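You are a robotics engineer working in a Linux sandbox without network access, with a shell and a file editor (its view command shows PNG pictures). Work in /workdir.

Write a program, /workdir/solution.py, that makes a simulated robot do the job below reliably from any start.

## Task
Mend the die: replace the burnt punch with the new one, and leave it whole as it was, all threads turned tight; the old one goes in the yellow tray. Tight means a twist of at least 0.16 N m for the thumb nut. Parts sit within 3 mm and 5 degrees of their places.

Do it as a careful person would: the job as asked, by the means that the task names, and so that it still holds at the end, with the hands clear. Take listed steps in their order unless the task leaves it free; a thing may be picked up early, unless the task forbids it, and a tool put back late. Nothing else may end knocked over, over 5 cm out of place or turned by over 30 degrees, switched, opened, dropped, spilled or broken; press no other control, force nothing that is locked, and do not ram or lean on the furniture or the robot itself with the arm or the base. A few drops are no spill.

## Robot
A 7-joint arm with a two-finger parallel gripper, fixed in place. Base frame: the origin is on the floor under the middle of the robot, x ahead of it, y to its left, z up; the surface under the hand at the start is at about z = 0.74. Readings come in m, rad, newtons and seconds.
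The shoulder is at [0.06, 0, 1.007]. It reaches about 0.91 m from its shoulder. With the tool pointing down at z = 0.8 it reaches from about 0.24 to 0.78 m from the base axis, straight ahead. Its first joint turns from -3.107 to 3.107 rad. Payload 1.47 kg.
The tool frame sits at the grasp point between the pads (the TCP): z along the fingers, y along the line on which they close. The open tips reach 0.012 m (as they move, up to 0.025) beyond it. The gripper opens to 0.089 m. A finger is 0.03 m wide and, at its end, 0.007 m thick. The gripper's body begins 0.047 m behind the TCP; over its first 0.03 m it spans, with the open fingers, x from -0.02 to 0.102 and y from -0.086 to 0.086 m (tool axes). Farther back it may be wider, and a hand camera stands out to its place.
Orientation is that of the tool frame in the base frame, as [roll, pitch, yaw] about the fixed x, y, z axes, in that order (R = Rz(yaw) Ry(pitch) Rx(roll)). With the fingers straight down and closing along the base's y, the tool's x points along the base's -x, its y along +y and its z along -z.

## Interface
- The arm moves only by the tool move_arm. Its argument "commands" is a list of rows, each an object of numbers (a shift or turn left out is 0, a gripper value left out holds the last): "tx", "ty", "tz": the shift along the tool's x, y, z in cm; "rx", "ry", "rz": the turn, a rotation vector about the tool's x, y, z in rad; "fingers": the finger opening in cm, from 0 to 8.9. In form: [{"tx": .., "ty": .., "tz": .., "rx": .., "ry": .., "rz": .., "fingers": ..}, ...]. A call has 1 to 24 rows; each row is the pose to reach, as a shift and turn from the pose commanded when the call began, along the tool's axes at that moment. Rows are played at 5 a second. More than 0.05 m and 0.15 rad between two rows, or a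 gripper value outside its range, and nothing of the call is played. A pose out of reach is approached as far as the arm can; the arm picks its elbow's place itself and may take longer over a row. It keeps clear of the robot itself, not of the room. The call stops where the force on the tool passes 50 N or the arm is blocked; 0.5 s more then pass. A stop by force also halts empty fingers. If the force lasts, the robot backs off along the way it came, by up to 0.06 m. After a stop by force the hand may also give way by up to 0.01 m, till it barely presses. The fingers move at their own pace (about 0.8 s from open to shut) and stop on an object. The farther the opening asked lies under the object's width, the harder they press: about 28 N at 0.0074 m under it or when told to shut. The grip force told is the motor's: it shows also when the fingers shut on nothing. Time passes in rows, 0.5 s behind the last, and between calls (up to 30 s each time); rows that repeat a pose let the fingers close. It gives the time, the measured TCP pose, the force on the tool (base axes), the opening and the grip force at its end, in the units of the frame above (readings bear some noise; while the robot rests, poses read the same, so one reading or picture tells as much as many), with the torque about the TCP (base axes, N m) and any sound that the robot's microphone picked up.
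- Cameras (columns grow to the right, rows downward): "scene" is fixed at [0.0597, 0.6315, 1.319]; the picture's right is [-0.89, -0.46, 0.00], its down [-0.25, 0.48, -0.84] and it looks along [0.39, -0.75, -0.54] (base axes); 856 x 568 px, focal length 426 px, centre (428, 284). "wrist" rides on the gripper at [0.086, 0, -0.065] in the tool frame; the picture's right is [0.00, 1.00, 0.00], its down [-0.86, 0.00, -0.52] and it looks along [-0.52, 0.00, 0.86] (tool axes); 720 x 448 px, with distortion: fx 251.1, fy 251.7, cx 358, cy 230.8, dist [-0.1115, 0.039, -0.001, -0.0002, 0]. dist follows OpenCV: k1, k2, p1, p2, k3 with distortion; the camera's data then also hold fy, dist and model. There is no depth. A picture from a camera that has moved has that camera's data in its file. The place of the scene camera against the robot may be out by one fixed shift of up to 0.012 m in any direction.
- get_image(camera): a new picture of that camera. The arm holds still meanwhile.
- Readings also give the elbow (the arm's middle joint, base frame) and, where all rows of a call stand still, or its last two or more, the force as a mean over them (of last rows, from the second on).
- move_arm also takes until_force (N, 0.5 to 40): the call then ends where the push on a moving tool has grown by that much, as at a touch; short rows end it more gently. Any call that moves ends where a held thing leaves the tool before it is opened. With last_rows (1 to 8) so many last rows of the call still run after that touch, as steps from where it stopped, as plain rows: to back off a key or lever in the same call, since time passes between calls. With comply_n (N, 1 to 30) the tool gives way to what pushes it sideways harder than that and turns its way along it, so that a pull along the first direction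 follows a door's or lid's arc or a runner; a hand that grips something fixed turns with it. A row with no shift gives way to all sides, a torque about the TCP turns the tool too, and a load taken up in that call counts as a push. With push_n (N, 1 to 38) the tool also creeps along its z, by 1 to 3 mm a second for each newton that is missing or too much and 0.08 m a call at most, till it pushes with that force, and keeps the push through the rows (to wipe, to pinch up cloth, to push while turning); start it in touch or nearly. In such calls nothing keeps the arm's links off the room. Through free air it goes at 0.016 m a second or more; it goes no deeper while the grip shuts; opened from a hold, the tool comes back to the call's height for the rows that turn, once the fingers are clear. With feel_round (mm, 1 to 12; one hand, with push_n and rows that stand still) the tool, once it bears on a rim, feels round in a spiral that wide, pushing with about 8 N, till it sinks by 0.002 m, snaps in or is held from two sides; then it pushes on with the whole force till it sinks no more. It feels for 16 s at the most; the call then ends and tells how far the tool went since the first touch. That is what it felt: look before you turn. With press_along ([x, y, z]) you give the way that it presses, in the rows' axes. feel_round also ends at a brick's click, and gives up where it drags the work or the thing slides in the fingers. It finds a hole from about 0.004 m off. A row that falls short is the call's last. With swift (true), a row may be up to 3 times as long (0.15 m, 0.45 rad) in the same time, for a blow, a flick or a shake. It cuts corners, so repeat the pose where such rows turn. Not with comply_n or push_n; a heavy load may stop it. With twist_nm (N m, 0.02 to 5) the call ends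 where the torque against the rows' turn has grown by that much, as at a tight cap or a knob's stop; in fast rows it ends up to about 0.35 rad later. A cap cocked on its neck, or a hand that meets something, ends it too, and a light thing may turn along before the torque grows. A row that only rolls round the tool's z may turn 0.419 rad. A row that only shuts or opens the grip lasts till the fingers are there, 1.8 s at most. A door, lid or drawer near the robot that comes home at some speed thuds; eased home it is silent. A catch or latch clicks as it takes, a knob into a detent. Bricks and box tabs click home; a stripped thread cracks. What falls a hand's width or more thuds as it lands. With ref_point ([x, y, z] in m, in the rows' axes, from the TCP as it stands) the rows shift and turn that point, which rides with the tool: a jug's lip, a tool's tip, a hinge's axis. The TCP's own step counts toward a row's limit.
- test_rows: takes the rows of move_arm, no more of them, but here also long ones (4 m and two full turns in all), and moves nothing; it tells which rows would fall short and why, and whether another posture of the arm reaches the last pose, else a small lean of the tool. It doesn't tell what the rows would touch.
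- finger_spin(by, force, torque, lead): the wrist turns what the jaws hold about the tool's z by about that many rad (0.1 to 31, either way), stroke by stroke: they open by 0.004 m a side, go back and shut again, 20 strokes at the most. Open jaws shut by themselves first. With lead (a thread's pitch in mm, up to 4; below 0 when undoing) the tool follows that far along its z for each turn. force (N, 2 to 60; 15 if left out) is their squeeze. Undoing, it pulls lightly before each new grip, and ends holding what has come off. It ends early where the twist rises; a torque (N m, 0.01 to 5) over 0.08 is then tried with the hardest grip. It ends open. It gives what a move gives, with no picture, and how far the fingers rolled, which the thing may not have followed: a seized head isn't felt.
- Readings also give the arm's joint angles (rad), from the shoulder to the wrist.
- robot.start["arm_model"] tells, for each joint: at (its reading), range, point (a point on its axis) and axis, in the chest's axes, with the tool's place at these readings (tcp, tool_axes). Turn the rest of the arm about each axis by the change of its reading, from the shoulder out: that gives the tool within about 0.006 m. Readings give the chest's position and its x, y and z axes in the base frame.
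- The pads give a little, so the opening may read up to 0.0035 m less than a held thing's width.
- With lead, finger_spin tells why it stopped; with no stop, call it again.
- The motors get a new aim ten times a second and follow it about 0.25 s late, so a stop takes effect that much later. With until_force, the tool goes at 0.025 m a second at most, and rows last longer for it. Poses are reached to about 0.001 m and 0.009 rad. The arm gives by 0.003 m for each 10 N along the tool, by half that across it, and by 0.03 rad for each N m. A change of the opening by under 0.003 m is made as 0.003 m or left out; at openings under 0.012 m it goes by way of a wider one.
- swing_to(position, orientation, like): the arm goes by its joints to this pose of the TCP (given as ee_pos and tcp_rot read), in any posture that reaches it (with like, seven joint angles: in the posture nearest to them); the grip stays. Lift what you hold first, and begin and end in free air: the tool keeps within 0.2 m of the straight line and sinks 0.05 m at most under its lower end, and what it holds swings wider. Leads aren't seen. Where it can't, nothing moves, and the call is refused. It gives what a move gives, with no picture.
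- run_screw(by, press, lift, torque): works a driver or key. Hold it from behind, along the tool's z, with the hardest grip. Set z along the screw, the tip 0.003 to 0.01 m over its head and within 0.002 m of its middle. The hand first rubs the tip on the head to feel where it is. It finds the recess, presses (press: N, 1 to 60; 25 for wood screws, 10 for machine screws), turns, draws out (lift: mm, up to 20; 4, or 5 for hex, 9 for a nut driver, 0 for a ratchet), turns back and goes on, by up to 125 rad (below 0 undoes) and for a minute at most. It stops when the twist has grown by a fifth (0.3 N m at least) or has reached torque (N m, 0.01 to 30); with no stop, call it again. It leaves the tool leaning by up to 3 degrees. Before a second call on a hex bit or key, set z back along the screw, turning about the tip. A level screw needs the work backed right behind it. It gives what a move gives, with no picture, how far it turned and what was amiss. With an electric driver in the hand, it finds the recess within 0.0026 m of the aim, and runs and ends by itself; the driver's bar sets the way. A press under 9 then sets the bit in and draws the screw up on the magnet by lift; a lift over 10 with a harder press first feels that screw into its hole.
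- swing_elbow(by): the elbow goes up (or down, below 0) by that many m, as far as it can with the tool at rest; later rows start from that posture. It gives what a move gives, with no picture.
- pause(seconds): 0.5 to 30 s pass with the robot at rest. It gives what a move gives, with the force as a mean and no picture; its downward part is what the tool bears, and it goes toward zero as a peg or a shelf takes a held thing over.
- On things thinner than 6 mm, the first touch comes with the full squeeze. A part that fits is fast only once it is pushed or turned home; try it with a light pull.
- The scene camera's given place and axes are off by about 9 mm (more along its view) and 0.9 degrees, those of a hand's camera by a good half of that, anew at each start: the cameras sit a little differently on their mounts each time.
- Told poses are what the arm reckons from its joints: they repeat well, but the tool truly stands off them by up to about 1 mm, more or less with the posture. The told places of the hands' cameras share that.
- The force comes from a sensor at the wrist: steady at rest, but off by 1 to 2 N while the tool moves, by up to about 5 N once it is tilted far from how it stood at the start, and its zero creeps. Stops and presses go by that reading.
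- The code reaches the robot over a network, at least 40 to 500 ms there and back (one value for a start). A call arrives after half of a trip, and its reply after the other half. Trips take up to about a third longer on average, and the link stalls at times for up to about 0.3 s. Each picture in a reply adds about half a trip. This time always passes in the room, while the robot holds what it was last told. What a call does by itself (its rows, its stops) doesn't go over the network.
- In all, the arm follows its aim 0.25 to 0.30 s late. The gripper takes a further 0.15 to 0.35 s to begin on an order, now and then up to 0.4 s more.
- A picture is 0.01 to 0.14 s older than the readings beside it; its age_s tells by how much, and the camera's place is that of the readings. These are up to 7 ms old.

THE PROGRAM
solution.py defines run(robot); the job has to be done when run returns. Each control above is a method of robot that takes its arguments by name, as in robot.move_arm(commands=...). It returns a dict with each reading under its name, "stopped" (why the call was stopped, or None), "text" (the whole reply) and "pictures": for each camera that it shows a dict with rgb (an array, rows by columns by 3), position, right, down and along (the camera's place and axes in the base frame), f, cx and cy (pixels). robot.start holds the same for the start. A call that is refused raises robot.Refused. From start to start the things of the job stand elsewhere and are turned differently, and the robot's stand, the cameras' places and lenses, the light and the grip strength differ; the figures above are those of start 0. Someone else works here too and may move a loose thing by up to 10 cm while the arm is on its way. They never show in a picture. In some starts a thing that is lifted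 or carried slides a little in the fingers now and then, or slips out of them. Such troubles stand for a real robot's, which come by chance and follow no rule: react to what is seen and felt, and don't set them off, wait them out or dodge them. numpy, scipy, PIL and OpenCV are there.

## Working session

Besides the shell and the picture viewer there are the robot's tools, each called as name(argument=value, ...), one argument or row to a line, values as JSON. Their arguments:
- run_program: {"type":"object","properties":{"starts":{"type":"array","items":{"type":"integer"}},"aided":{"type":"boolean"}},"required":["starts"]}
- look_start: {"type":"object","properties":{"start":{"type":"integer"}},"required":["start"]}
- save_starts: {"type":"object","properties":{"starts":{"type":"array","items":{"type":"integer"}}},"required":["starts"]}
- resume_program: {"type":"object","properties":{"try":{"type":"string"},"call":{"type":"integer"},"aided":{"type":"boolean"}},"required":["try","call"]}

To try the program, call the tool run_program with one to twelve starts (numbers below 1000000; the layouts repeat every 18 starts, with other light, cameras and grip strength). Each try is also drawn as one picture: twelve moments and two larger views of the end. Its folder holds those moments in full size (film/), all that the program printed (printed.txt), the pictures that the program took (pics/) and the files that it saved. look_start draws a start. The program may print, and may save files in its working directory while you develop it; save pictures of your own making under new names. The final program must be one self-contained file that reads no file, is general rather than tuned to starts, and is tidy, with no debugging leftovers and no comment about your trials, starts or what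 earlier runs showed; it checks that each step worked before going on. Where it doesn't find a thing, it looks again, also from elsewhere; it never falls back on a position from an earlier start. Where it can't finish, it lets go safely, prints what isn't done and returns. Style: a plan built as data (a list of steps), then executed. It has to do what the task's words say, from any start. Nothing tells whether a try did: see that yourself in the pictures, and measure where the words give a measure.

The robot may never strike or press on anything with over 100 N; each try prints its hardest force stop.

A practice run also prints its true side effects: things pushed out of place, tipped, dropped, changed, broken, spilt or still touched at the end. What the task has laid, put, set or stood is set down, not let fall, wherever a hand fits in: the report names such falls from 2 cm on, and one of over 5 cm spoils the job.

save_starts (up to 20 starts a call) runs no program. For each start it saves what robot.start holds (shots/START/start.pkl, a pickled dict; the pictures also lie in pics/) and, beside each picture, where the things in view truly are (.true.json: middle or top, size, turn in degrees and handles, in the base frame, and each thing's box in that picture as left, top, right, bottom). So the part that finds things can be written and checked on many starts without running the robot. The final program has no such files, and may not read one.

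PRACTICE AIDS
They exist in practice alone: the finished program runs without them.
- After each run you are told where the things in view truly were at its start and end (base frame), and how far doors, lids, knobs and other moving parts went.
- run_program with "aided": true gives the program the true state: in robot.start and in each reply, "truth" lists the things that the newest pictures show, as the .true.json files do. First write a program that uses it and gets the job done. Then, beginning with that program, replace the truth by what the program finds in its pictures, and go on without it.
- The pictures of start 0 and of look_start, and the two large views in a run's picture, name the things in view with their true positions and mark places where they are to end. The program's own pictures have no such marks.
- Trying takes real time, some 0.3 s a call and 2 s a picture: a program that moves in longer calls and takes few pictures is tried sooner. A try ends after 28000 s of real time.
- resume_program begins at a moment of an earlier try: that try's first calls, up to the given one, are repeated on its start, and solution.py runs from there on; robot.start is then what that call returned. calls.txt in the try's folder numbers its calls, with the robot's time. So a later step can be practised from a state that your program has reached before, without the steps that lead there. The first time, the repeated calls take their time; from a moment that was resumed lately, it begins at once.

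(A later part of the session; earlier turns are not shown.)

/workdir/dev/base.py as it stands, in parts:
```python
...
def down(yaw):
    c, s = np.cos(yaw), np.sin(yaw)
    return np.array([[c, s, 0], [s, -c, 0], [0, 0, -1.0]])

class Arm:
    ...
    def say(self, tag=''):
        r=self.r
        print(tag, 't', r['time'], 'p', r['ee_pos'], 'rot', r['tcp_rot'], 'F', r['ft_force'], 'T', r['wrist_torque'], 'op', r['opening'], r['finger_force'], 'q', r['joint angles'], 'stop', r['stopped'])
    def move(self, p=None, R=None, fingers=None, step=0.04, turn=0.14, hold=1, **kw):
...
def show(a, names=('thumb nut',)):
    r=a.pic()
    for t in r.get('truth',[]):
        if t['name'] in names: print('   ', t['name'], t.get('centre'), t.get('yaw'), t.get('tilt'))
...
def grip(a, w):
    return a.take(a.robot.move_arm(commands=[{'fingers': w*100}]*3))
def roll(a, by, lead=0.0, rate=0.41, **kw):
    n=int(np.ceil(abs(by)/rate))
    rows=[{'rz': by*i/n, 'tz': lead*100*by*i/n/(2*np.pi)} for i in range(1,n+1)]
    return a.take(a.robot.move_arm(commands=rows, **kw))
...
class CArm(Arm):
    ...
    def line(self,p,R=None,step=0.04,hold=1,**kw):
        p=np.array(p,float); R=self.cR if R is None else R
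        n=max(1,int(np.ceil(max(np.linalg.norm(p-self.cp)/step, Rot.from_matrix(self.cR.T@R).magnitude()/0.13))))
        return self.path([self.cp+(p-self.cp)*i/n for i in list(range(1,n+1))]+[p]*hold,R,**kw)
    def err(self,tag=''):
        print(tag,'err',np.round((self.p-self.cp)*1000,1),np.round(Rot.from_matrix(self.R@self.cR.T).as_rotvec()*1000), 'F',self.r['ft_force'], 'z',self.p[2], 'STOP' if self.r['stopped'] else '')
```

resume_program(
  try="008_start12",
  call=198,
  aided=true,
)

```text
start 12: the program ran to its end; ended at 771 s after 65 calls; force stops 0; side effects: none; picture: runs/013_start12/film.png
truly, at the start (base frame, m): flange pilot middle [0.61, 0.09, 0.775], turned -90.0 degrees; punch plate middle [0.61, 0.09, 0.832], turned -90.0 degrees; black backing bar middle [0.61, 0.09, 0.862], turned -90.0 degrees; blue top plate middle [0.61, 0.09, 0.874], turned -90.0 degrees; silver punch middle [0.61, 0.136, 0.828], turned -90.0 degrees; new punch middle [0.482, 0.154, 0.769], turned 135.0 degrees; die anvil middle [0.61, 0.136, 0.771], turned -90.0 degrees; die spring middle [0.61, 0.178, 0.797], turned -90.0 degrees; die anvil middle [0.61, 0.044, 0.771], turned -90.0 degrees; die spring middle [0.61, 0.002, 0.797], turned -90.0 degrees; thumb nut middle [0.61, 0.178, 0.891], turned -90.0 degrees; thumb nut middle [0.61, 0.002, 0.891], turned -90.0 degrees; burnt punch middle [0.61, 0.044, 0.828], turned -90.0 degrees; yellow tray top [0.543, 0.329, 0.744], turned -86.0 degrees; yellow tray middle [0.543, 0.329, 0.757], turned -86.0 degrees
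truly, at the end (base frame, m): flange pilot middle [0.61, 0.09, 0.775], turned -90.0 degrees; punch plate middle [0.61, 0.09, 0.832], turned -90.0 degrees; black backing bar middle [0.611, 0.09, 0.862], turned -90.0 degrees; blue top plate middle [0.611, 0.09, 0.874], turned -90.0 degrees; silver punch middle [0.61, 0.136, 0.828], turned -90.0 degrees; new punch middle [0.611, 0.044, 0.828], turned 135.0 degrees; die anvil middle [0.61, 0.136, 0.771], turned -90.0 degrees; die spring middle [0.61, 0.178, 0.797], turned -90.0 degrees; die anvil middle [0.61, 0.044, 0.771], turned -90.0 degrees; die spring middle [0.61, 0.002, 0.797], turned -90.0 degrees; thumb nut middle [0.45, 0.06, 0.749], turned 34.0 degrees; thumb nut middle [0.61, 0.002, 0.891], turned 52.0 degrees; burnt punch middle [0.544, 0.329, 0.773], turned -90.0 degrees; yellow tray top [0.543, 0.329, 0.744], turned -86.0 degrees; tape measure middle [0.41, -0.13, 0.773], turned -91.0 degrees; leaflet middle [0.885, 0.212, 0.873], turned -84.0 degrees
0.01, 0.321, -0.007, 1.798, 0.002, 1.026, 0.435] stop None
    thumb nut [0.45, 0.06, 0.749] 34.0 0
    thumb nut [0.61, 0.002, 0.891] 52.0 0
tight t 756.1 p [0.6098, 0.0024, 0.909] rot [3.136, -0.002, -0.487] F [-0.1, 0.3, 1.0] T [-0.07, -0.04, 0.52] op 0.0312 27.3 q [0.019, 0.319, -0.014, 1.801, 0.0, 1.023, 0.492] stop None
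tight t 757.2 p [0.6098, 0.0024, 0.909] rot [3.138, 0.0, -0.538] F [-0.4, 0.1, 0.6] T [-0.01, -0.05, 0.41] op 0.0315 27.6 q [0.023, 0.319, -0.021, 1.801, 0.003, 1.023, 0.541] stop None
tight t 758.3 p [0.6099, 0.0023, 0.909] rot [3.138, 0.0, -0.592] F [-0.5, 0.2, 0.5] T [-0.1, -0.07, 0.38] op 0.0321 28.2 q [0.03, 0.319, -0.026, 1.801, 0.007, 1.023, 0.59] stop None
    thumb nut [0.45, 0.06, 0.749] 34.0 0
    thumb nut [0.61, 0.002, 0.891] 52.0 0
tight t 760.1 p [0.6099, 0.0022, 0.909] rot [3.14, 0.0, -0.639] F [-0.2, -0.1, 0.9] T [-0.09, -0.04, 0.28] op 0.0321 28.1 q [0.033, 0.319, -0.033, 1.801, 0.01, 1.023, 0.635] stop None
tight t 761.2 p [0.6099, 0.0022, 0.909] rot [3.14, 0.0, -0.686] F [-0.5, -0.3, 0.6] T [-0.02, -0.06, 0.28] op 0.0321 28.1 q [0.038, 0.319, -0.038, 1.801, 0.012, 1.023, 0.681] stop None
tight t 762.4 p [0.61, 0.0022, 0.909] rot [3.14, 0.0, -0.742] F [-0.8, 0.2, 0.8] T [-0.02, -0.08, 0.22] op 0.0321 27.4 q [0.045, 0.319, -0.045, 1.801, 0.016, 1.023, 0.735] stop None
    thumb nut [0.45, 0.06, 0.749] 34.0 0
    thumb nut [0.61, 0.002, 0.891] 52.0 0
tight t 764.1 p [0.61, 0.0021, 0.909] rot [3.14, 0.0, -0.79] F [-0.3, 0.4, 0.4] T [-0.06, -0.08, 0.19] op 0.0315 27.8 q [0.051, 0.319, -0.052, 1.801, 0.019, 1.023, 0.78] stop None
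tight t 765.2 p [0.6098, 0.0023, 0.909] rot [3.14, -0.003, -0.845] F [-0.6, 0.1, 0.6] T [-0.03, -0.08, 0.1] op 0.0315 27.9 q [0.058, 0.318, -0.059, 1.805, 0.017, 1.019, 0.836] stop None
tight t 766.4 p [0.6098, 0.0024, 0.909] rot [3.14, -0.002, -0.901] F [-0.8, 0.0, 0.6] T [-0.05, -0.09, 0.1] op 0.0312 27.5 q [0.065, 0.318, -0.066, 1.805, 0.021, 1.019, 0.89] stop None
    thumb nut [0.45, 0.06, 0.749] 34.0 0
    thumb nut [0.61, 0.002, 0.891] 52.0 0
tight t 768.2 p [0.6098, 0.0024, 0.909] rot [3.14, -0.003, -0.935] F [-0.3, -0.1, 0.4] T [-0.05, -0.06, 0.38] op 0.0309 28.1 q [0.068, 0.318, -0.072, 1.805, 0.023, 1.019, 0.925] stop None
open t 770.4 p [0.6098, 0.0024, 0.909] rot [3.14, -0.004, -0.953] F [-0.4, 0.4, 0.6] T [-0.05, -0.05, 0.0] op 0.0453 0.0 q [0.07, 0.318, -0.073, 1.805, 0.023, 1.019, 0.942] stop None
    thumb nut [0.45, 0.06, 0.749] 34.0 0
    thumb nut [0.61, 0.002, 0.891] 52.0 0
```

```bash
cd /workdir; cat runs/012_start12/printed.txt; cat runs/013_start12/printed.txt | grep -v "0.45, 0.06" | sed 's/ q \[.*\]//' | cut -c1-170
```

```text
above err [ 0.5  0.4 -0.6] [ 0.  0. -0.] F [-0.1, 0.3, 0.2] z 0.9144 
punch (0, 0) err [ 0.3  0.1 -0.2] [ 0.  0. -0.] F [0.0, -0.2, -0.4] z 0.8948 
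      [0.6103 0.0441 0.8948]
    new punch [0.61, 0.044, 0.881] 135.0 0
above err [0.2 0.5 0.1] [ 0.  0. -0.] F [-0.2, 0.2, 0.0] z 0.9151 
punch (0.001, 0) err [-0.2  0.5 -0.3] [ 0.  0. -0.] F [-0.4, -0.2, -0.5] z 0.8947 
      [0.6108 0.0445 0.8947]
    new punch [0.611, 0.045, 0.88] 135.0 0
above err [0.4 0.3 0.1] [ 0.  0. -0.] F [-0.2, 0.2, -0.1] z 0.9151 
punch (0, 0.001) err [ 0.2 -0.2  0.2] [-2.  0. -0.] F [-0.5, -0.6, -0.4] z 0.8952 
      [0.6102 0.0448 0.8952]
    new punch [0.61, 0.046, 0.88] 135.0 0
above err [0.2 0.  0. ] [ 0.  0. -0.] F [-0.3, 0.0, -0.5] z 0.915 
punch (0, -0.001) err [ 0.   0.6 -0.3] [ 0.  2. -0.] F [0.0, 0.5, -0.3] z 0.8947 
      [0.61   0.0436 0.8947]
    new punch [0.61, 0.044, 0.88] 135.0 0
above err [ 0.2  0.4 -0.3] [ 0.  0. -0.] F [-0.3, 0.0, -0.3] z 0.9147 
punch (0.002, 0) err [-0.4  0.3  0. ] [ 0.  9. -0.] F [-0.9, 0.1, -0.7] z 0.8969 STOP
      [0.6116 0.0443 0.8969]
    new punch [0.613, 0.045, 0.881] 135.0 0
above err [-0.2  0.5  0.2] [-2. -4. -0.] F [0.0, -0.1, -0.3] z 0.9152 
punch (0, 0.002) err [0.4 0.4 0. ] [-2. -4. -0.] F [-0.3, 0.2, 1.0] z 0.9073 STOP
      [0.6104 0.0464 0.9073]
    new punch [0.61, 0.046, 0.88] 135.0 0
above err [0.9 0.6 0.3] [-2. -4. -0.] F [0.0, 0.0, -0.1] z 0.9153 
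punch (0.003, 0) err [0.3 0.4 0. ] [-2. -4. -0.] F [-0.2, 0.1, 1.4] z 0.9075 STOP
      [0.6133 0.0444 0.9075]
    new punch [0.613, 0.045, 0.88] 135.0 0
above err [ 0.1  0.1 -0.1] [-2. -4. -0.] F [-0.2, 0.0, -0.4] z 0.9149 
punch (0, 0.003) err [0.7 0.3 0. ] [-2. -4. -0.] F [-0.3, 0.1, 0.9] z 0.9072 STOP
      [0.6107 0.0473 0.9072]
    new punch [0.61, 0.047, 0.881] 135.0 0
above err [ 0.7  0.1 -0.6] [ 0.  2. -0.] F [-0.6, 0.2, -0.2] z 0.9314 
nut (0.006, 0) err [0.3 0.3 0. ] [ 0.  2. -0.] F [-0.2, 0.2, 1.0] z 0.917 STOP
      [0.6163 0.0023 0.917 ]
    thumb nut [0.616, 0.002, 0.899] 52.0 1
 err [-0.1  0.3 -0.6] [-0.  2.  2.] F [-1.9, 0.5, -0.1] z 0.9164 
hard t 648.5 p [0.6107, 0.0013, 0.9177] rot [3.14, 0.005, 2.424] F [1.3, -2.4, 2.2] T [-0.05, -0.02, -0.04] op 0.0315 27.0 stop None
do t 653.2 p [0.6109, 0.003, 0.9167] rot [3.141, 0.002, -2.571] F [2.6, 1.0, 2.8] T [-0.02, -0.03, 0.03] op 0.0315 26.8 stop None
do t 665.1 p [0.6104, 0.0027, 0.9151] rot [3.14, 0.004, -2.576] F [1.1, 2.1, 0.8] T [0.0, -0.1, 0.04] op 0.0312 28.2 stop None
do t 678.3 p [0.6101, 0.0024, 0.9142] rot [3.142, 0.0, -2.573] F [-0.9, 0.9, 0.5] T [-0.01, -0.06, 0.01] op 0.0321 28.5 stop None
do t 690.9 p [0.6102, 0.0023, 0.9129] rot [3.14, 0.0, -2.574] F [-1.0, 1.2, 0.4] T [0.01, -0.06, -0.02] op 0.0309 27.5 stop None
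do t 702.4 p [0.6098, 0.0022, 0.9118] rot [3.14, -0.002, -2.571] F [-1.2, 0.3, 0.5] T [-0.01, -0.13, 0.01] op 0.0321 27.6 stop None
do t 713.9 p [0.6099, 0.002, 0.9111] rot [3.14, 0.0, -2.571] F [-0.6, 0.8, 0.7] T [-0.07, -0.06, 0.02] op 0.0312 28.1 stop None
do t 725.1 p [0.6103, 0.0026, 0.9103] rot [3.14, -0.002, -2.575] F [-1.1, 1.4, 0.6] T [-0.02, -0.06, 0.03] op 0.0321 27.9 stop None
do t 740.3 p [0.6096, 0.0023, 0.9091] rot [3.138, 0.002, 0.047] F [-1.1, 1.2, 0.6] T [-0.03, -0.09, -0.08] op 0.0312 28.1 stop stopped in row 24: the torque grew by the a
    thumb nut [0.61, 0.002, 0.891] 75.0 0
tight t 742.1 p [0.6096, 0.0024, 0.9091] rot [3.138, 0.002, 0.003] F [-0.7, 0.4, 0.5] T [-0.04, -0.03, 0.11] op 0.0312 27.9 stop None
    thumb nut [0.61, 0.002, 0.891] 74.0 0
tight t 743.7 p [0.6096, 0.0024, 0.9091] rot [3.138, 0.002, -0.046] F [-0.9, 0.1, 0.4] T [-0.04, -0.09, 0.14] op 0.0312 27.6 stop None
tight t 744.9 p [0.6096, 0.0024, 0.9091] rot [3.138, 0.002, -0.091] F [-0.6, 0.1, 0.4] T [-0.07, -0.07, 0.17] op 0.0312 28.1 stop None
tight t 746.0 p [0.6096, 0.0024, 0.9091] rot [3.138, 0.002, -0.149] F [-0.6, -0.1, 0.6] T [-0.03, -0.07, 0.21] op 0.0312 28.4 stop None
    thumb nut [0.61, 0.002, 0.891] 65.0 0
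tight t 748.0 p [0.6096, 0.0024, 0.9091] rot [3.138, 0.003, -0.194] F [-0.8, 0.1, 0.4] T [-0.02, -0.1, 0.24] op 0.0312 28.1 stop None
tight t 749.1 p [0.6096, 0.0024, 0.9091] rot [3.138, 0.003, -0.241] F [-0.5, 0.4, 0.6] T [-0.06, -0.06, 0.28] op 0.0312 28.0 stop None
tight t 750.3 p [0.6096, 0.0024, 0.9091] rot [3.138, 0.002, -0.29] F [-0.4, 0.4, 0.6] T [-0.08, -0.04, 0.3] op 0.0312 27.9 stop None
    thumb nut [0.61, 0.002, 0.891] 57.0 0
tight t 752.0 p [0.6096, 0.0024, 0.909] rot [3.138, 0.002, -0.34] F [-0.7, -0.2, 0.5] T [-0.02, -0.09, 0.3] op 0.0312 27.9 stop None
tight t 753.2 p [0.6096, 0.0024, 0.909] rot [3.138, 0.002, -0.387] F [-0.6, -0.4, 0.4] T [-0.01, -0.06, 0.35] op 0.0309 27.4 stop None
tight t 754.4 p [0.6101, 0.0022, 0.9091] rot [3.14, 0.002, -0.431] F [0.8, -0.5, 0.5] T [-0.02, -0.1, 0.5] op 0.0312 27.8 stop None
    thumb nut [0.61, 0.002, 0.891] 52.0 0
tight t 756.1 p [0.6098, 0.0024, 0.909] rot [3.136, -0.002, -0.487] F [-0.1, 0.3, 1.0] T [-0.07, -0.04, 0.52] op 0.0312 27.3 stop None
tight t 757.2 p [0.6098, 0.0024, 0.909] rot [3.138, 0.0, -0.538] F [-0.4, 0.1, 0.6] T [-0.01, -0.05, 0.41] op 0.0315 27.6 stop None
tight t 758.3 p [0.6099, 0.0023, 0.909] rot [3.138, 0.0, -0.592] F [-0.5, 0.2, 0.5] T [-0.1, -0.07, 0.38] op 0.0321 28.2 stop None
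    thumb nut [0.61, 0.002, 0.891] 52.0 0
tight t 760.1 p [0.6099, 0.0022, 0.909] rot [3.14, 0.0, -0.639] F [-0.2, -0.1, 0.9] T [-0.09, -0.04, 0.28] op 0.0321 28.1 stop None
tight t 761.2 p [0.6099, 0.0022, 0.909] rot [3.14, 0.0, -0.686] F [-0.5, -0.3, 0.6] T [-0.02, -0.06, 0.28] op 0.0321 28.1 stop None
tight t 762.4 p [0.61, 0.0022, 0.909] rot [3.14, 0.0, -0.742] F [-0.8, 0.2, 0.8] T [-0.02, -0.08, 0.22] op 0.0321 27.4 stop None
    thumb nut [0.61, 0.002, 0.891] 52.0 0
tight t 764.1 p [0.61, 0.0021, 0.909] rot [3.14, 0.0, -0.79] F [-0.3, 0.4, 0.4] T [-0.06, -0.08, 0.19] op 0.0315 27.8 stop None
tight t 765.2 p [0.6098, 0.0023, 0.909] rot [3.14, -0.003, -0.845] F [-0.6, 0.1, 0.6] T [-0.03, -0.08, 0.1] op 0.0315 27.9 stop None
tight t 766.4 p [0.6098, 0.0024, 0.909] rot [3.14, -0.002, -0.901] F [-0.8, 0.0, 0.6] T [-0.05, -0.09, 0.1] op 0.0312 27.5 stop None
    thumb nut [0.61, 0.002, 0.891] 52.0 0
tight t 768.2 p [0.6098, 0.0024, 0.909] rot [3.14, -0.003, -0.935] F [-0.3, -0.1, 0.4] T [-0.05, -0.06, 0.38] op 0.0309 28.1 stop None
open t 770.4 p [0.6098, 0.0024, 0.909] rot [3.14, -0.004, -0.953] F [-0.4, 0.4, 0.6] T [-0.05, -0.05, 0.0] op 0.0453 0.0 stop None
    thumb nut [0.61, 0.002, 0.891] 52.0 0
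```

```bash
cd /workdir; cat dev/base.py > solution.py; cat >> solution.py <<'EOF'
S=np.array([0.06,0,1.007])
def span(p,R):
    z=R[:,2]; d=p-0.2469*z-S; a=d@z; rho=np.linalg.norm(d-a*z)
    return np.hypot(a,rho-0.076)
def lean(p,al):
    az=np.arctan2(p[1],p[0]-0.06)
    return Rot.from_rotvec(al*np.array([np.sin(az),-np.cos(az),0])).as_matrix()
def run(robot):
    a = CArm(robot); R=down(np.pi/2)
    a.line([0.55,0.3,1.0],R); a.say()
    u=np.array([0.6,0.378,0])/np.hypot(0.6,0.378)
    for r in (0.66,0.67,0.68,0.685,0.69,0.695,0.70,0.705):
        p=np.array([0.06,0,0.95])+u*r
        d=a.cR.T@(p-a.cp)*100
        t=robot.test_rows(commands=[dict(tx=float(d[0]),ty=float(d[1]),tz=float(d[2]))])
        print(r, round(span(p,R),4), t['text'])
    for r in (0.64,0.66,0.67,0.68,0.685,0.69,0.695):
        p=np.array([0.06,0,0.95])+u*r
        a.line(p,R,step=0.02); a.err('r %.3f span %.4f'%(r,span(p,R))); print('     ',a.r['joint angles'],a.r['stopped'])
        if a.r['stopped']: break
    a.line([0.6,0.33,0.96],R,fingers=5) if 0 else a.line([0.6,0.33,0.96],R)
    grip(a,0.045)
    p=np.array([0.66,0.378,0.93]); al=0.07; L=lean(p,al)
    a.line(p,L@down(np.pi/2),step=0.02); a.err('span %.4f'%span(p,L@R)); a.say()
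    p=np.array([0.66,0.378,0.909])+L@np.array([0,0,0.018])-[0,0,0.018]
    a.line(p,step=0.005); a.err('span %.4f'%span(p,L@R)); a.say(); show(a)
    roll(a, 3.7); a.say('back')
    for k in range(8):
        grip(a,0.0); a.say('grip')
        roll(a, -5.4, lead=0.00125); a.say('undo'); show(a)
        if k==7: break
        grip(a,0.040); roll(a, 5.4)
    a.move(a.p+[0,0,0.006],step=0.001, until_force=5); a.say('pull'); show(a)
EOF
```

```text
(no output)
```

run_program(
  starts=[13],
  aided=true,
)

```text
start 13: the program ran to its end; ended at 107 s after 62 calls; force stops 0; side effects: die nut is still touched; picture: runs/014_start13/film.png
truly, at the start (base frame, m): flange pilot middle [0.66, 0.29, 0.775], turned -90.0 degrees; punch plate middle [0.66, 0.29, 0.832], turned -90.0 degrees; black backing bar middle [0.66, 0.29, 0.862], turned -90.0 degrees; blue top plate middle [0.66, 0.29, 0.874], turned -90.0 degrees; silver punch middle [0.66, 0.336, 0.828], turned -90.0 degrees; new punch middle [0.671, 0.076, 0.769], turned 135.0 degrees; die anvil middle [0.66, 0.336, 0.771], turned -90.0 degrees; die spring middle [0.66, 0.378, 0.797], turned -90.0 degrees; die anvil middle [0.66, 0.244, 0.771], turned -90.0 degrees; die spring middle [0.66, 0.202, 0.797], turned -90.0 degrees; thumb nut middle [0.66, 0.378, 0.891], turned -90.0 degrees; thumb nut middle [0.66, 0.202, 0.891], turned -90.0 degrees; burnt punch middle [0.66, 0.244, 0.828], turned -90.0 degrees; yellow tray top [0.647, 0.573, 0.744], turned -105.0 degrees
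truly, at the end (base frame, m): flange pilot middle [0.66, 0.29, 0.775], turned -90.0 degrees; punch plate middle [0.66, 0.29, 0.832], turned -90.0 degrees; black backing bar middle [0.66, 0.29, 0.862], turned -90.0 degrees; blue top plate middle [0.66, 0.29, 0.874], turned -90.0 degrees; silver punch middle [0.66, 0.336, 0.828], turned -90.0 degrees; new punch middle [0.671, 0.076, 0.769], turned 135.0 degrees; die anvil middle [0.66, 0.336, 0.771], turned -90.0 degrees; die spring middle [0.66, 0.378, 0.797], turned -90.0 degrees; die anvil middle [0.66, 0.244, 0.771], turned -90.0 degrees; die spring middle [0.66, 0.202, 0.797], turned -90.0 degrees; thumb nut middle [0.66, 0.378, 0.905], turned -122.0 degrees; thumb nut middle [0.66, 0.202, 0.891], turned -90.0 degrees; burnt punch middle [0.66, 0.244, 0.828], turned -90.0 degrees; yellow tray top [0.647, 0.573, 0.744], turned -105.0 degrees; yellow tray middle [0.647, 0.573, 0.757], turned -105.0 degrees; leaflet middle [0.919, 0.295, 0.873], turned -99.0 degrees
3.108, 0.063, -2.128] F [0.4, 0.0, 0.6] T [-0.01, -0.01, -0.01] op 0.0319 28.3 q [0.866, 1.004, -0.714, 0.845, 0.604, 1.381, 2.477] stop None
undo t 60.3 p [0.6588, 0.377, 0.9138] rot [3.112, 0.064, -3.009] F [0.5, 0.1, 0.3] T [0.05, -0.01, -0.01] op 0.0313 27.9 q [0.548, 0.906, 0.028, 0.864, -0.023, 1.3, -2.705] stop None
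    thumb nut [0.66, 0.378, 0.895] 82.0 0
    thumb nut [0.66, 0.202, 0.891] -90.0 0
grip t 67.3 p [0.6588, 0.3766, 0.9139] rot [-3.11, 0.065, -2.133] F [-0.5, 0.6, 0.2] T [0.0, 0.01, -0.01] op 0.0319 27.9 q [0.878, 1.019, -0.764, 0.834, 0.649, 1.396, 2.47] stop None
undo t 71.6 p [0.6589, 0.3768, 0.9136] rot [3.112, 0.059, -3.014] F [-0.5, -0.2, -2.7] T [0.12, 0.01, 0.03] op 0.0319 27.6 q [0.553, 0.915, 0.016, 0.848, -0.012, 1.312, -2.704] stop None
    thumb nut [0.66, 0.378, 0.896] 31.0 0
    thumb nut [0.66, 0.202, 0.891] -90.0 0
grip t 79.4 p [0.659, 0.3768, 0.9147] rot [-3.112, 0.063, -2.131] F [0.3, 0.2, 0.1] T [0.03, 0.03, 0.01] op 0.0319 27.5 q [0.874, 1.021, -0.759, 0.826, 0.648, 1.401, 2.47] stop None
undo t 82.9 p [0.6587, 0.3769, 0.9155] rot [3.112, 0.064, -3.014] F [0.6, 0.6, 0.2] T [0.0, -0.01, 0.0] op 0.0315 27.9 q [0.546, 0.908, 0.031, 0.857, -0.026, 1.307, -2.698] stop None
    thumb nut [0.66, 0.378, 0.897] -11.0 0
    thumb nut [0.66, 0.202, 0.891] -90.0 0
grip t 89.9 p [0.6588, 0.3765, 0.9162] rot [-3.11, 0.065, -2.133] F [-0.9, 0.9, 1.7] T [-0.02, 0.0, -0.01] op 0.0315 27.7 q [0.873, 1.011, -0.745, 0.834, 0.63, 1.395, 2.473] stop None
undo t 93.4 p [0.6582, 0.3766, 0.917] rot [3.112, 0.067, -3.009] F [-2.0, 0.6, 0.8] T [0.0, 0.05, 0.01] op 0.0313 28.2 q [0.541, 0.904, 0.045, 0.86, -0.038, 1.306, -2.698] stop None
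    thumb nut [0.66, 0.378, 0.898] -66.0 1
    thumb nut [0.66, 0.202, 0.891] -90.0 0
grip t 100.7 p [0.6586, 0.3763, 0.9169] rot [-3.11, 0.063, -2.129] F [0.2, 0.3, 0.5] T [-0.04, 0.01, -0.01] op 0.0319 27.4 q [0.864, 1.011, -0.733, 0.826, 0.621, 1.4, 2.475] stop None
undo t 104.2 p [0.6584, 0.3769, 0.9175] rot [3.114, 0.066, -3.014] F [0.0, 0.2, 0.2] T [-0.02, -0.01, 0.0] op 0.0315 28.0 q [0.538, 0.906, 0.056, 0.855, -0.049, 1.309, -2.688] stop None
    thumb nut [0.659, 0.378, 0.899] -122.0 4
    thumb nut [0.66, 0.202, 0.891] -90.0 0
pull t 106.7 p [0.6589, 0.3764, 0.9235] rot [3.114, 0.066, -3.014] F [-0.1, 0.1, -1.0] T [-0.02, -0.01, 0.0] op 0.0315 27.4 q [0.538, 0.909, 0.056, 0.831, -0.049, 1.332, -2.69] stop None
    thumb nut [0.66, 0.378, 0.905] -122.0 3
    thumb nut [0.66, 0.202, 0.891] -90.0 0
```

```bash
cd /workdir; cat runs/014_start13/printed.txt | grep -v "0.202" | cut -c1-260
```

```text
 t 3.6 p [0.5502, 0.2994, 1.0008] rot [3.14, 0.0, 1.571] F [0.4, 0.2, 0.4] T [-0.03, 0.05, 0.01] op 0.0888 0.0 q [0.745, 0.349, -0.243, 1.503, 0.086, 1.299, -1.075] stop None
0.66 0.6141 every row is in reach
0.67 0.6236 every row is in reach
0.68 0.6331 every row is in reach
0.685 0.6379 every row is in reach
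0.69 0.6427 every row is in reach
0.695 0.6475 every row is in reach
0.7 0.6523 every row is in reach
0.705 0.657 would fall short: row 1 (row 1: the arm is stretched; short by 0.011 m and 0.0 rad; no clear posture reaches the last pose from here; it does with the tool turned by [0.192, -0.192, 0.0] rad about the base axes)
r 0.640 span 0.5951 err [ 0.  -0.8 -0.2] [ 0. -0.  0.] F [-0.1, 0.1, -0.1] z 0.9498 
      [0.73, 0.635, -0.258, 1.222, 0.157, 1.306, -1.093] None
r 0.660 span 0.6141 err [ 0.3 -0.8 -0.2] [ 0. -0.  0.] F [0.1, 0.1, 0.0] z 0.9498 
      [0.702, 0.733, -0.246, 1.058, 0.168, 1.368, -1.087] None
r 0.670 span 0.6236 err [ 0.9 -0.   0.2] [ 0. -0.  0.] F [0.0, 0.0, -0.1] z 0.9502 
      [0.686, 0.794, -0.239, 0.953, 0.173, 1.412, -1.084] None
r 0.680 span 0.6331 err [-0.1 -0.8 -0.2] [ 0. -0.  0.] F [0.0, 0.3, 0.1] z 0.9498 
      [0.668, 0.857, -0.232, 0.845, 0.176, 1.456, -1.077] None
r 0.685 span 0.6379 err [ 0.  -0.8  0. ] [ 0. -0.  0.] F [0.0, 0.2, 0.1] z 0.95 
      [0.656, 0.897, -0.229, 0.771, 0.178, 1.487, -1.073] None
r 0.690 span 0.6427 err [ 0.7 -0.5  0. ] [ 0. -0.  0.] F [0.0, 0.1, 0.1] z 0.95 
      [0.642, 0.955, -0.222, 0.67, 0.182, 1.529, -1.066] None
r 0.695 span 0.6475 err [-0. -1.  0.] [ 0. -0.  0.] F [0.1, 0.1, 0.0] z 0.95 
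      [0.623, 1.023, -0.215, 0.543, 0.183, 1.585, -1.059] None
span 0.6375 err [ 0.4 -0.2  0.1] [-2.  2.  1.] F [-0.2, 0.3, 0.1] z 0.9301 
 t 18.3 p [0.6604, 0.3778, 0.9301] rot [3.084, -0.035, 1.573] F [-0.2, 0.3, 0.1] T [-0.04, -0.03, 0.0] op 0.0451 0.1 q [0.649, 0.944, -0.209, 0.761, 0.173, 1.381, -1.068] stop None
span 0.6312 err [ 0.3 -0.9  0.3] [-2.  2.  1.] F [0.0, 0.2, 0.1] z 0.9093 
 t 20.1 p [0.6592, 0.3764, 0.9093] rot [3.084, -0.035, 1.573] F [0.0, 0.2, 0.1] T [-0.02, 0.0, 0.01] op 0.0451 0.0 q [0.658, 0.923, -0.208, 0.857, 0.171, 1.306, -1.075] stop None
    thumb nut [0.66, 0.378, 0.891] -90.0 0
back t 23.1 p [0.6591, 0.3765, 0.9089] rot [-3.11, 0.065, -2.131] F [0.2, 0.0, 0.2] T [0.0, 0.01, -0.01] op 0.0451 0.2 q [0.88, 1.021, -0.757, 0.846, 0.646, 1.384, 2.466] stop None
grip t 25.0 p [0.6589, 0.3767, 0.9088] rot [-3.112, 0.065, -2.129] F [-0.1, 0.3, 0.3] T [-0.01, 0.02, -0.01] op 0.0319 28.3 q [0.88, 1.021, -0.756, 0.845, 0.646, 1.384, 2.464] stop None
undo t 28.5 p [0.6586, 0.3767, 0.9101] rot [3.11, 0.063, -3.011] F [-0.1, 0.5, -0.1] T [0.09, -0.04, -0.03] op 0.0319 27.6 q [0.536, 0.909, 0.052, 0.869, -0.042, 1.295, -2.695] stop None
    thumb nut [0.66, 0.378, 0.892] -136.0 0
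grip t 35.7 p [0.6592, 0.3773, 0.9105] rot [-3.11, 0.061, -2.124] F [-1.0, 1.2, 0.1] T [0.02, 0.02, 0.01] op 0.0313 27.6 q [0.866, 1.019, -0.731, 0.827, 0.623, 1.391, 2.471] stop None
undo t 39.2 p [0.6588, 0.3769, 0.9113] rot [3.113, 0.067, -3.013] F [-0.3, 0.3, 1.0] T [0.0, -0.01, 0.01] op 0.0313 27.6 q [0.534, 0.906, 0.061, 0.874, -0.052, 1.292, -2.69] stop None
    thumb nut [0.66, 0.378, 0.893] 174.0 0
grip t 46.2 p [0.6591, 0.377, 0.911] rot [-3.109, 0.064, -2.129] F [-0.2, 0.1, 0.3] T [-0.02, -0.01, -0.01] op 0.0319 27.6 q [0.871, 1.009, -0.726, 0.846, 0.616, 1.377, 2.473] stop None
undo t 49.6 p [0.6591, 0.3769, 0.9122] rot [3.112, 0.064, -3.012] F [1.2, 2.6, -0.4] T [-0.15, 0.01, -0.02] op 0.0319 27.9 q [0.559, 0.908, 0.007, 0.867, -0.007, 1.295, -2.709] stop None
    thumb nut [0.66, 0.378, 0.894] 124.0 0
grip t 56.9 p [0.6587, 0.3766, 0.9127] rot [-3.108, 0.063, -2.128] F [0.4, 0.0, 0.6] T [-0.01, -0.01, -0.01] op 0.0319 28.3 q [0.866, 1.004, -0.714, 0.845, 0.604, 1.381, 2.477] stop None
undo t 60.3 p [0.6588, 0.377, 0.9138] rot [3.112, 0.064, -3.009] F [0.5, 0.1, 0.3] T [0.05, -0.01, -0.01] op 0.0313 27.9 q [0.548, 0.906, 0.028, 0.864, -0.023, 1.3, -2.705] stop None
    thumb nut [0.66, 0.378, 0.895] 82.0 0
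grip t 67.3 p [0.6588, 0.3766, 0.9139] rot [-3.11, 0.065, -2.133] F [-0.5, 0.6, 0.2] T [0.0, 0.01, -0.01] op 0.0319 27.9 q [0.878, 1.019, -0.764, 0.834, 0.649, 1.396, 2.47] stop None
undo t 71.6 p [0.6589, 0.3768, 0.9136] rot [3.112, 0.059, -3.014] F [-0.5, -0.2, -2.7] T [0.12, 0.01, 0.03] op 0.0319 27.6 q [0.553, 0.915, 0.016, 0.848, -0.012, 1.312, -2.704] stop None
    thumb nut [0.66, 0.378, 0.896] 31.0 0
grip t 79.4 p [0.659, 0.3768, 0.9147] rot [-3.112, 0.063, -2.131] F [0.3, 0.2, 0.1] T [0.03, 0.03, 0.01] op 0.0319 27.5 q [0.874, 1.021, -0.759, 0.826, 0.648, 1.401, 2.47] stop None
undo t 82.9 p [0.6587, 0.3769, 0.9155] rot [3.112, 0.064, -3.014] F [0.6, 0.6, 0.2] T [0.0, -0.01, 0.0] op 0.0315 27.9 q [0.546, 0.908, 0.031, 0.857, -0.026, 1.307, -2.698] stop None
    thumb nut [0.66, 0.378, 0.897] -11.0 0
grip t 89.9 p [0.6588, 0.3765, 0.9162] rot [-3.11, 0.065, -2.133] F [-0.9, 0.9, 1.7] T [-0.02, 0.0, -0.01] op 0.0315 27.7 q [0.873, 1.011, -0.745, 0.834, 0.63, 1.395, 2.473] stop None
undo t 93.4 p [0.6582, 0.3766, 0.917] rot [3.112, 0.067, -3.009] F [-2.0, 0.6, 0.8] T [0.0, 0.05, 0.01] op 0.0313 28.2 q [0.541, 0.904, 0.045, 0.86, -0.038, 1.306, -2.698] stop None
    thumb nut [0.66, 0.378, 0.898] -66.0 1
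grip t 100.7 p [0.6586, 0.3763, 0.9169] rot [-3.11, 0.063, -2.129] F [0.2, 0.3, 0.5] T [-0.04, 0.01, -0.01] op 0.0319 27.4 q [0.864, 1.011, -0.733, 0.826, 0.621, 1.4, 2.475] stop None
undo t 104.2 p [0.6584, 0.3769, 0.9175] rot [3.114, 0.066, -3.014] F [0.0, 0.2, 0.2] T [-0.02, -0.01, 0.0] op 0.0315 28.0 q [0.538, 0.906, 0.056, 0.855, -0.049, 1.309, -2.688] stop None
    thumb nut [0.659, 0.378, 0.899] -122.0 4
pull t 106.7 p [0.6589, 0.3764, 0.9235] rot [3.114, 0.066, -3.014] F [-0.1, 0.1, -1.0] T [-0.02, -0.01, 0.0] op 0.0315 27.4 q [0.538, 0.909, 0.056, 0.831, -0.049, 1.332, -2.69] stop None
    thumb nut [0.66, 0.378, 0.905] -122.0 3
```

```bash
cd /workdir; ls; ls dev runs shots/0 shots/0/pics; cat dev/base.py; cat dev/mont.py; nproc; python -c "import cv2, scipy, numpy; print(cv2.__version__, scipy.__version__, numpy.__version__)"
```

```text
dev
pics
runs
shots
solution.py
start0
v
dev:
base.py
mont.py

runs:
002_start12
003_start12
004_start12
005_start12
006_start12
007_start12
008_start12
009_start12
010_start12
011_start12
012_start12
013_start12
014_start13

shots/0:
pics
start.pkl

shots/0/pics:
000_scene.json
000_scene.png
000_scene.true.json
000_wrist.json
000_wrist.png
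000_wrist.true.json
import numpy as np, cv2, pickle, time
from scipy.spatial.transform import Rotation as Rot

def down(yaw):
    c, s = np.cos(yaw), np.sin(yaw)
    return np.array([[c, s, 0], [s, -c, 0], [0, 0, -1.0]])

class Arm:
    def __init__(self, robot):
        self.robot = robot; self.take(robot.start); self.n = 0; self.log=[]
    def take(self, r):
        self.r = r
        self.p = np.array(r['ee_pos']); self.R = Rot.from_euler('xyz', r['tcp_rot']).as_matrix()
        return r
    def say(self, tag=''):
        r=self.r
        print(tag, 't', r['time'], 'p', r['ee_pos'], 'rot', r['tcp_rot'], 'F', r['ft_force'], 'T', r['wrist_torque'], 'op', r['opening'], r['finger_force'], 'q', r['joint angles'], 'stop', r['stopped'])
    def move(self, p=None, R=None, fingers=None, step=0.04, turn=0.14, hold=1, **kw):
        p = self.p if p is None else np.array(p, float); R = self.R if R is None else R
        while True:
            d = self.R.T @ (p - self.p); w = Rot.from_matrix(self.R.T @ R).as_rotvec()
            n = max(1, int(np.ceil(max(np.linalg.norm(d) / step, np.linalg.norm(w) / turn))))
            m = min(n, 24 - hold)
            rows = []
            for i in list(range(1, m + 1)) + [m] * hold:
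                a, b = d * i / n * 100, w * i / n
                row = dict(tx=a[0], ty=a[1], tz=a[2], rx=b[0], ry=b[1], rz=b[2])
                if fingers is not None: row['fingers'] = fingers * 100
                rows.append({k: float(v) for k, v in row.items()})
            r = self.take(self.robot.move_arm(commands=rows, **kw))
            if m == n or r['stopped']: return r
    def pic(self, name=None):
        r = self.robot.get_image(camera='wrist')
        self.log.append((name, r))
        pickle.dump(self.log, open('log.pkl','wb'))
        return r
def truth(r, name):
    return [t for t in r['truth'] if t['name']==name] if isinstance(r['truth'], list) else r['truth']
def show(a, names=('thumb nut',)):
    r=a.pic()
    for t in r.get('truth',[]):
        if t['name'] in names: print('   ', t['name'], t.get('centre'), t.get('yaw'), t.get('tilt'))
def brief(r):
    print(' | '.join(l for l in r['text'].split('\n') if not l.startswith(('chest','elbow'))))
def grip(a, w):
    return a.take(a.robot.move_arm(commands=[{'fingers': w*100}]*3))
def roll(a, by, lead=0.0, rate=0.41, **kw):
    n=int(np.ceil(abs(by)/rate))
    rows=[{'rz': by*i/n, 'tz': lead*100*by*i/n/(2*np.pi)} for i in range(1,n+1)]
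    return a.take(a.robot.move_arm(commands=rows, **kw))
def wrap(x): return (x+np.pi)%(2*np.pi)-np.pi
def yaw_of(a):
    y=np.arctan2(a.R[1,0],a.R[0,0]); ref=np.arctan2(a.p[1],a.p[0]-0.06)-a.r['joint angles'][6]
    return ref+wrap(y-ref)
def goto(a,p,yaw,**kw):
    y0=yaw_of(a)
    while abs(yaw-y0)>2.0:
        y0+=np.sign(yaw-y0)*1.6
        a.move(None,down(y0))
    return a.move(p,down(yaw),**kw)
def settle(a,p,R=None,n=3,tol=0.00025,say=False):
    for i in range(n):
        a.move(p,R)
        if say: print('   settle',np.round((a.p-p)*1000,2), np.round(Rot.from_matrix(a.R.T@R).as_rotvec(),4) if R is not None else '')
        if np.linalg.norm(a.p-p)<tol: break
class CArm(Arm):
    def __init__(self, robot):
        super().__init__(robot); self.cp=self.p.copy(); self.cR=self.R.copy()
    def path(self, pts, R=None, **kw):
        R=self.cR if R is None else R
        w=Rot.from_matrix(self.cR.T@R).as_rotvec(); rows=[]
        for i,p in enumerate(pts):
            d=self.cR.T@(np.array(p)-self.cp)*100; b=w*(i+1)/len(pts)
            rows.append(dict(tx=float(d[0]),ty=float(d[1]),tz=float(d[2]),rx=float(b[0]),ry=float(b[1]),rz=float(b[2])))
        r=self.take(self.robot.move_arm(commands=rows,**kw))
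        p0=self.cp; self.cp=np.array(pts[-1],float); self.cR=R
        if r['stopped']:
            u=self.cp-p0; u/=np.linalg.norm(u); self.cp=p0+u*(u@(self.p-p0))
        return r
    def line(self,p,R=None,step=0.04,hold=1,**kw):
        p=np.array(p,float); R=self.cR if R is None else R
        n=max(1,int(np.ceil(max(np.linalg.norm(p-self.cp)/step, Rot.from_matrix(self.cR.T@R).magnitude()/0.13))))
        return self.path([self.cp+(p-self.cp)*i/n for i in list(range(1,n+1))]+[p]*hold,R,**kw)
    def err(self,tag=''):
        print(tag,'err',np.round((self.p-self.cp)*1000,1),np.round(Rot.from_matrix(self.R@self.cR.T).as_rotvec()*1000), 'F',self.r['ft_force'], 'z',self.p[2], 'STOP' if self.r['stopped'] else '')
import sys,cv2,numpy as np
out=sys.argv[1]; cols=int(sys.argv[2]); sc=float(sys.argv[3])
ims=[]
for f in sys.argv[4:]:
    im=cv2.imread(f); im=cv2.resize(im,None,fx=sc,fy=sc,interpolation=cv2.INTER_CUBIC if sc>1 else cv2.INTER_AREA)
    cv2.putText(im,'/'.join(f.split('/')[-3:]).replace('pics/',''),(4,16),0,0.5,(0,255,255),1); ims.append(im)
h=max(i.shape[0] for i in ims); w=max(i.shape[1] for i in ims)
ims=[cv2.copyMakeBorder(i,0,h-i.shape[0],0,w-i.shape[1],0) for i in ims]
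while len(ims)%cols: ims.append(ims[0]*0)
cv2.imwrite(out,np.vstack([np.hstack(ims[i:i+cols]) for i in range(0,len(ims),cols)]))
2
4.12.0 1.16.1 2.3.5
```

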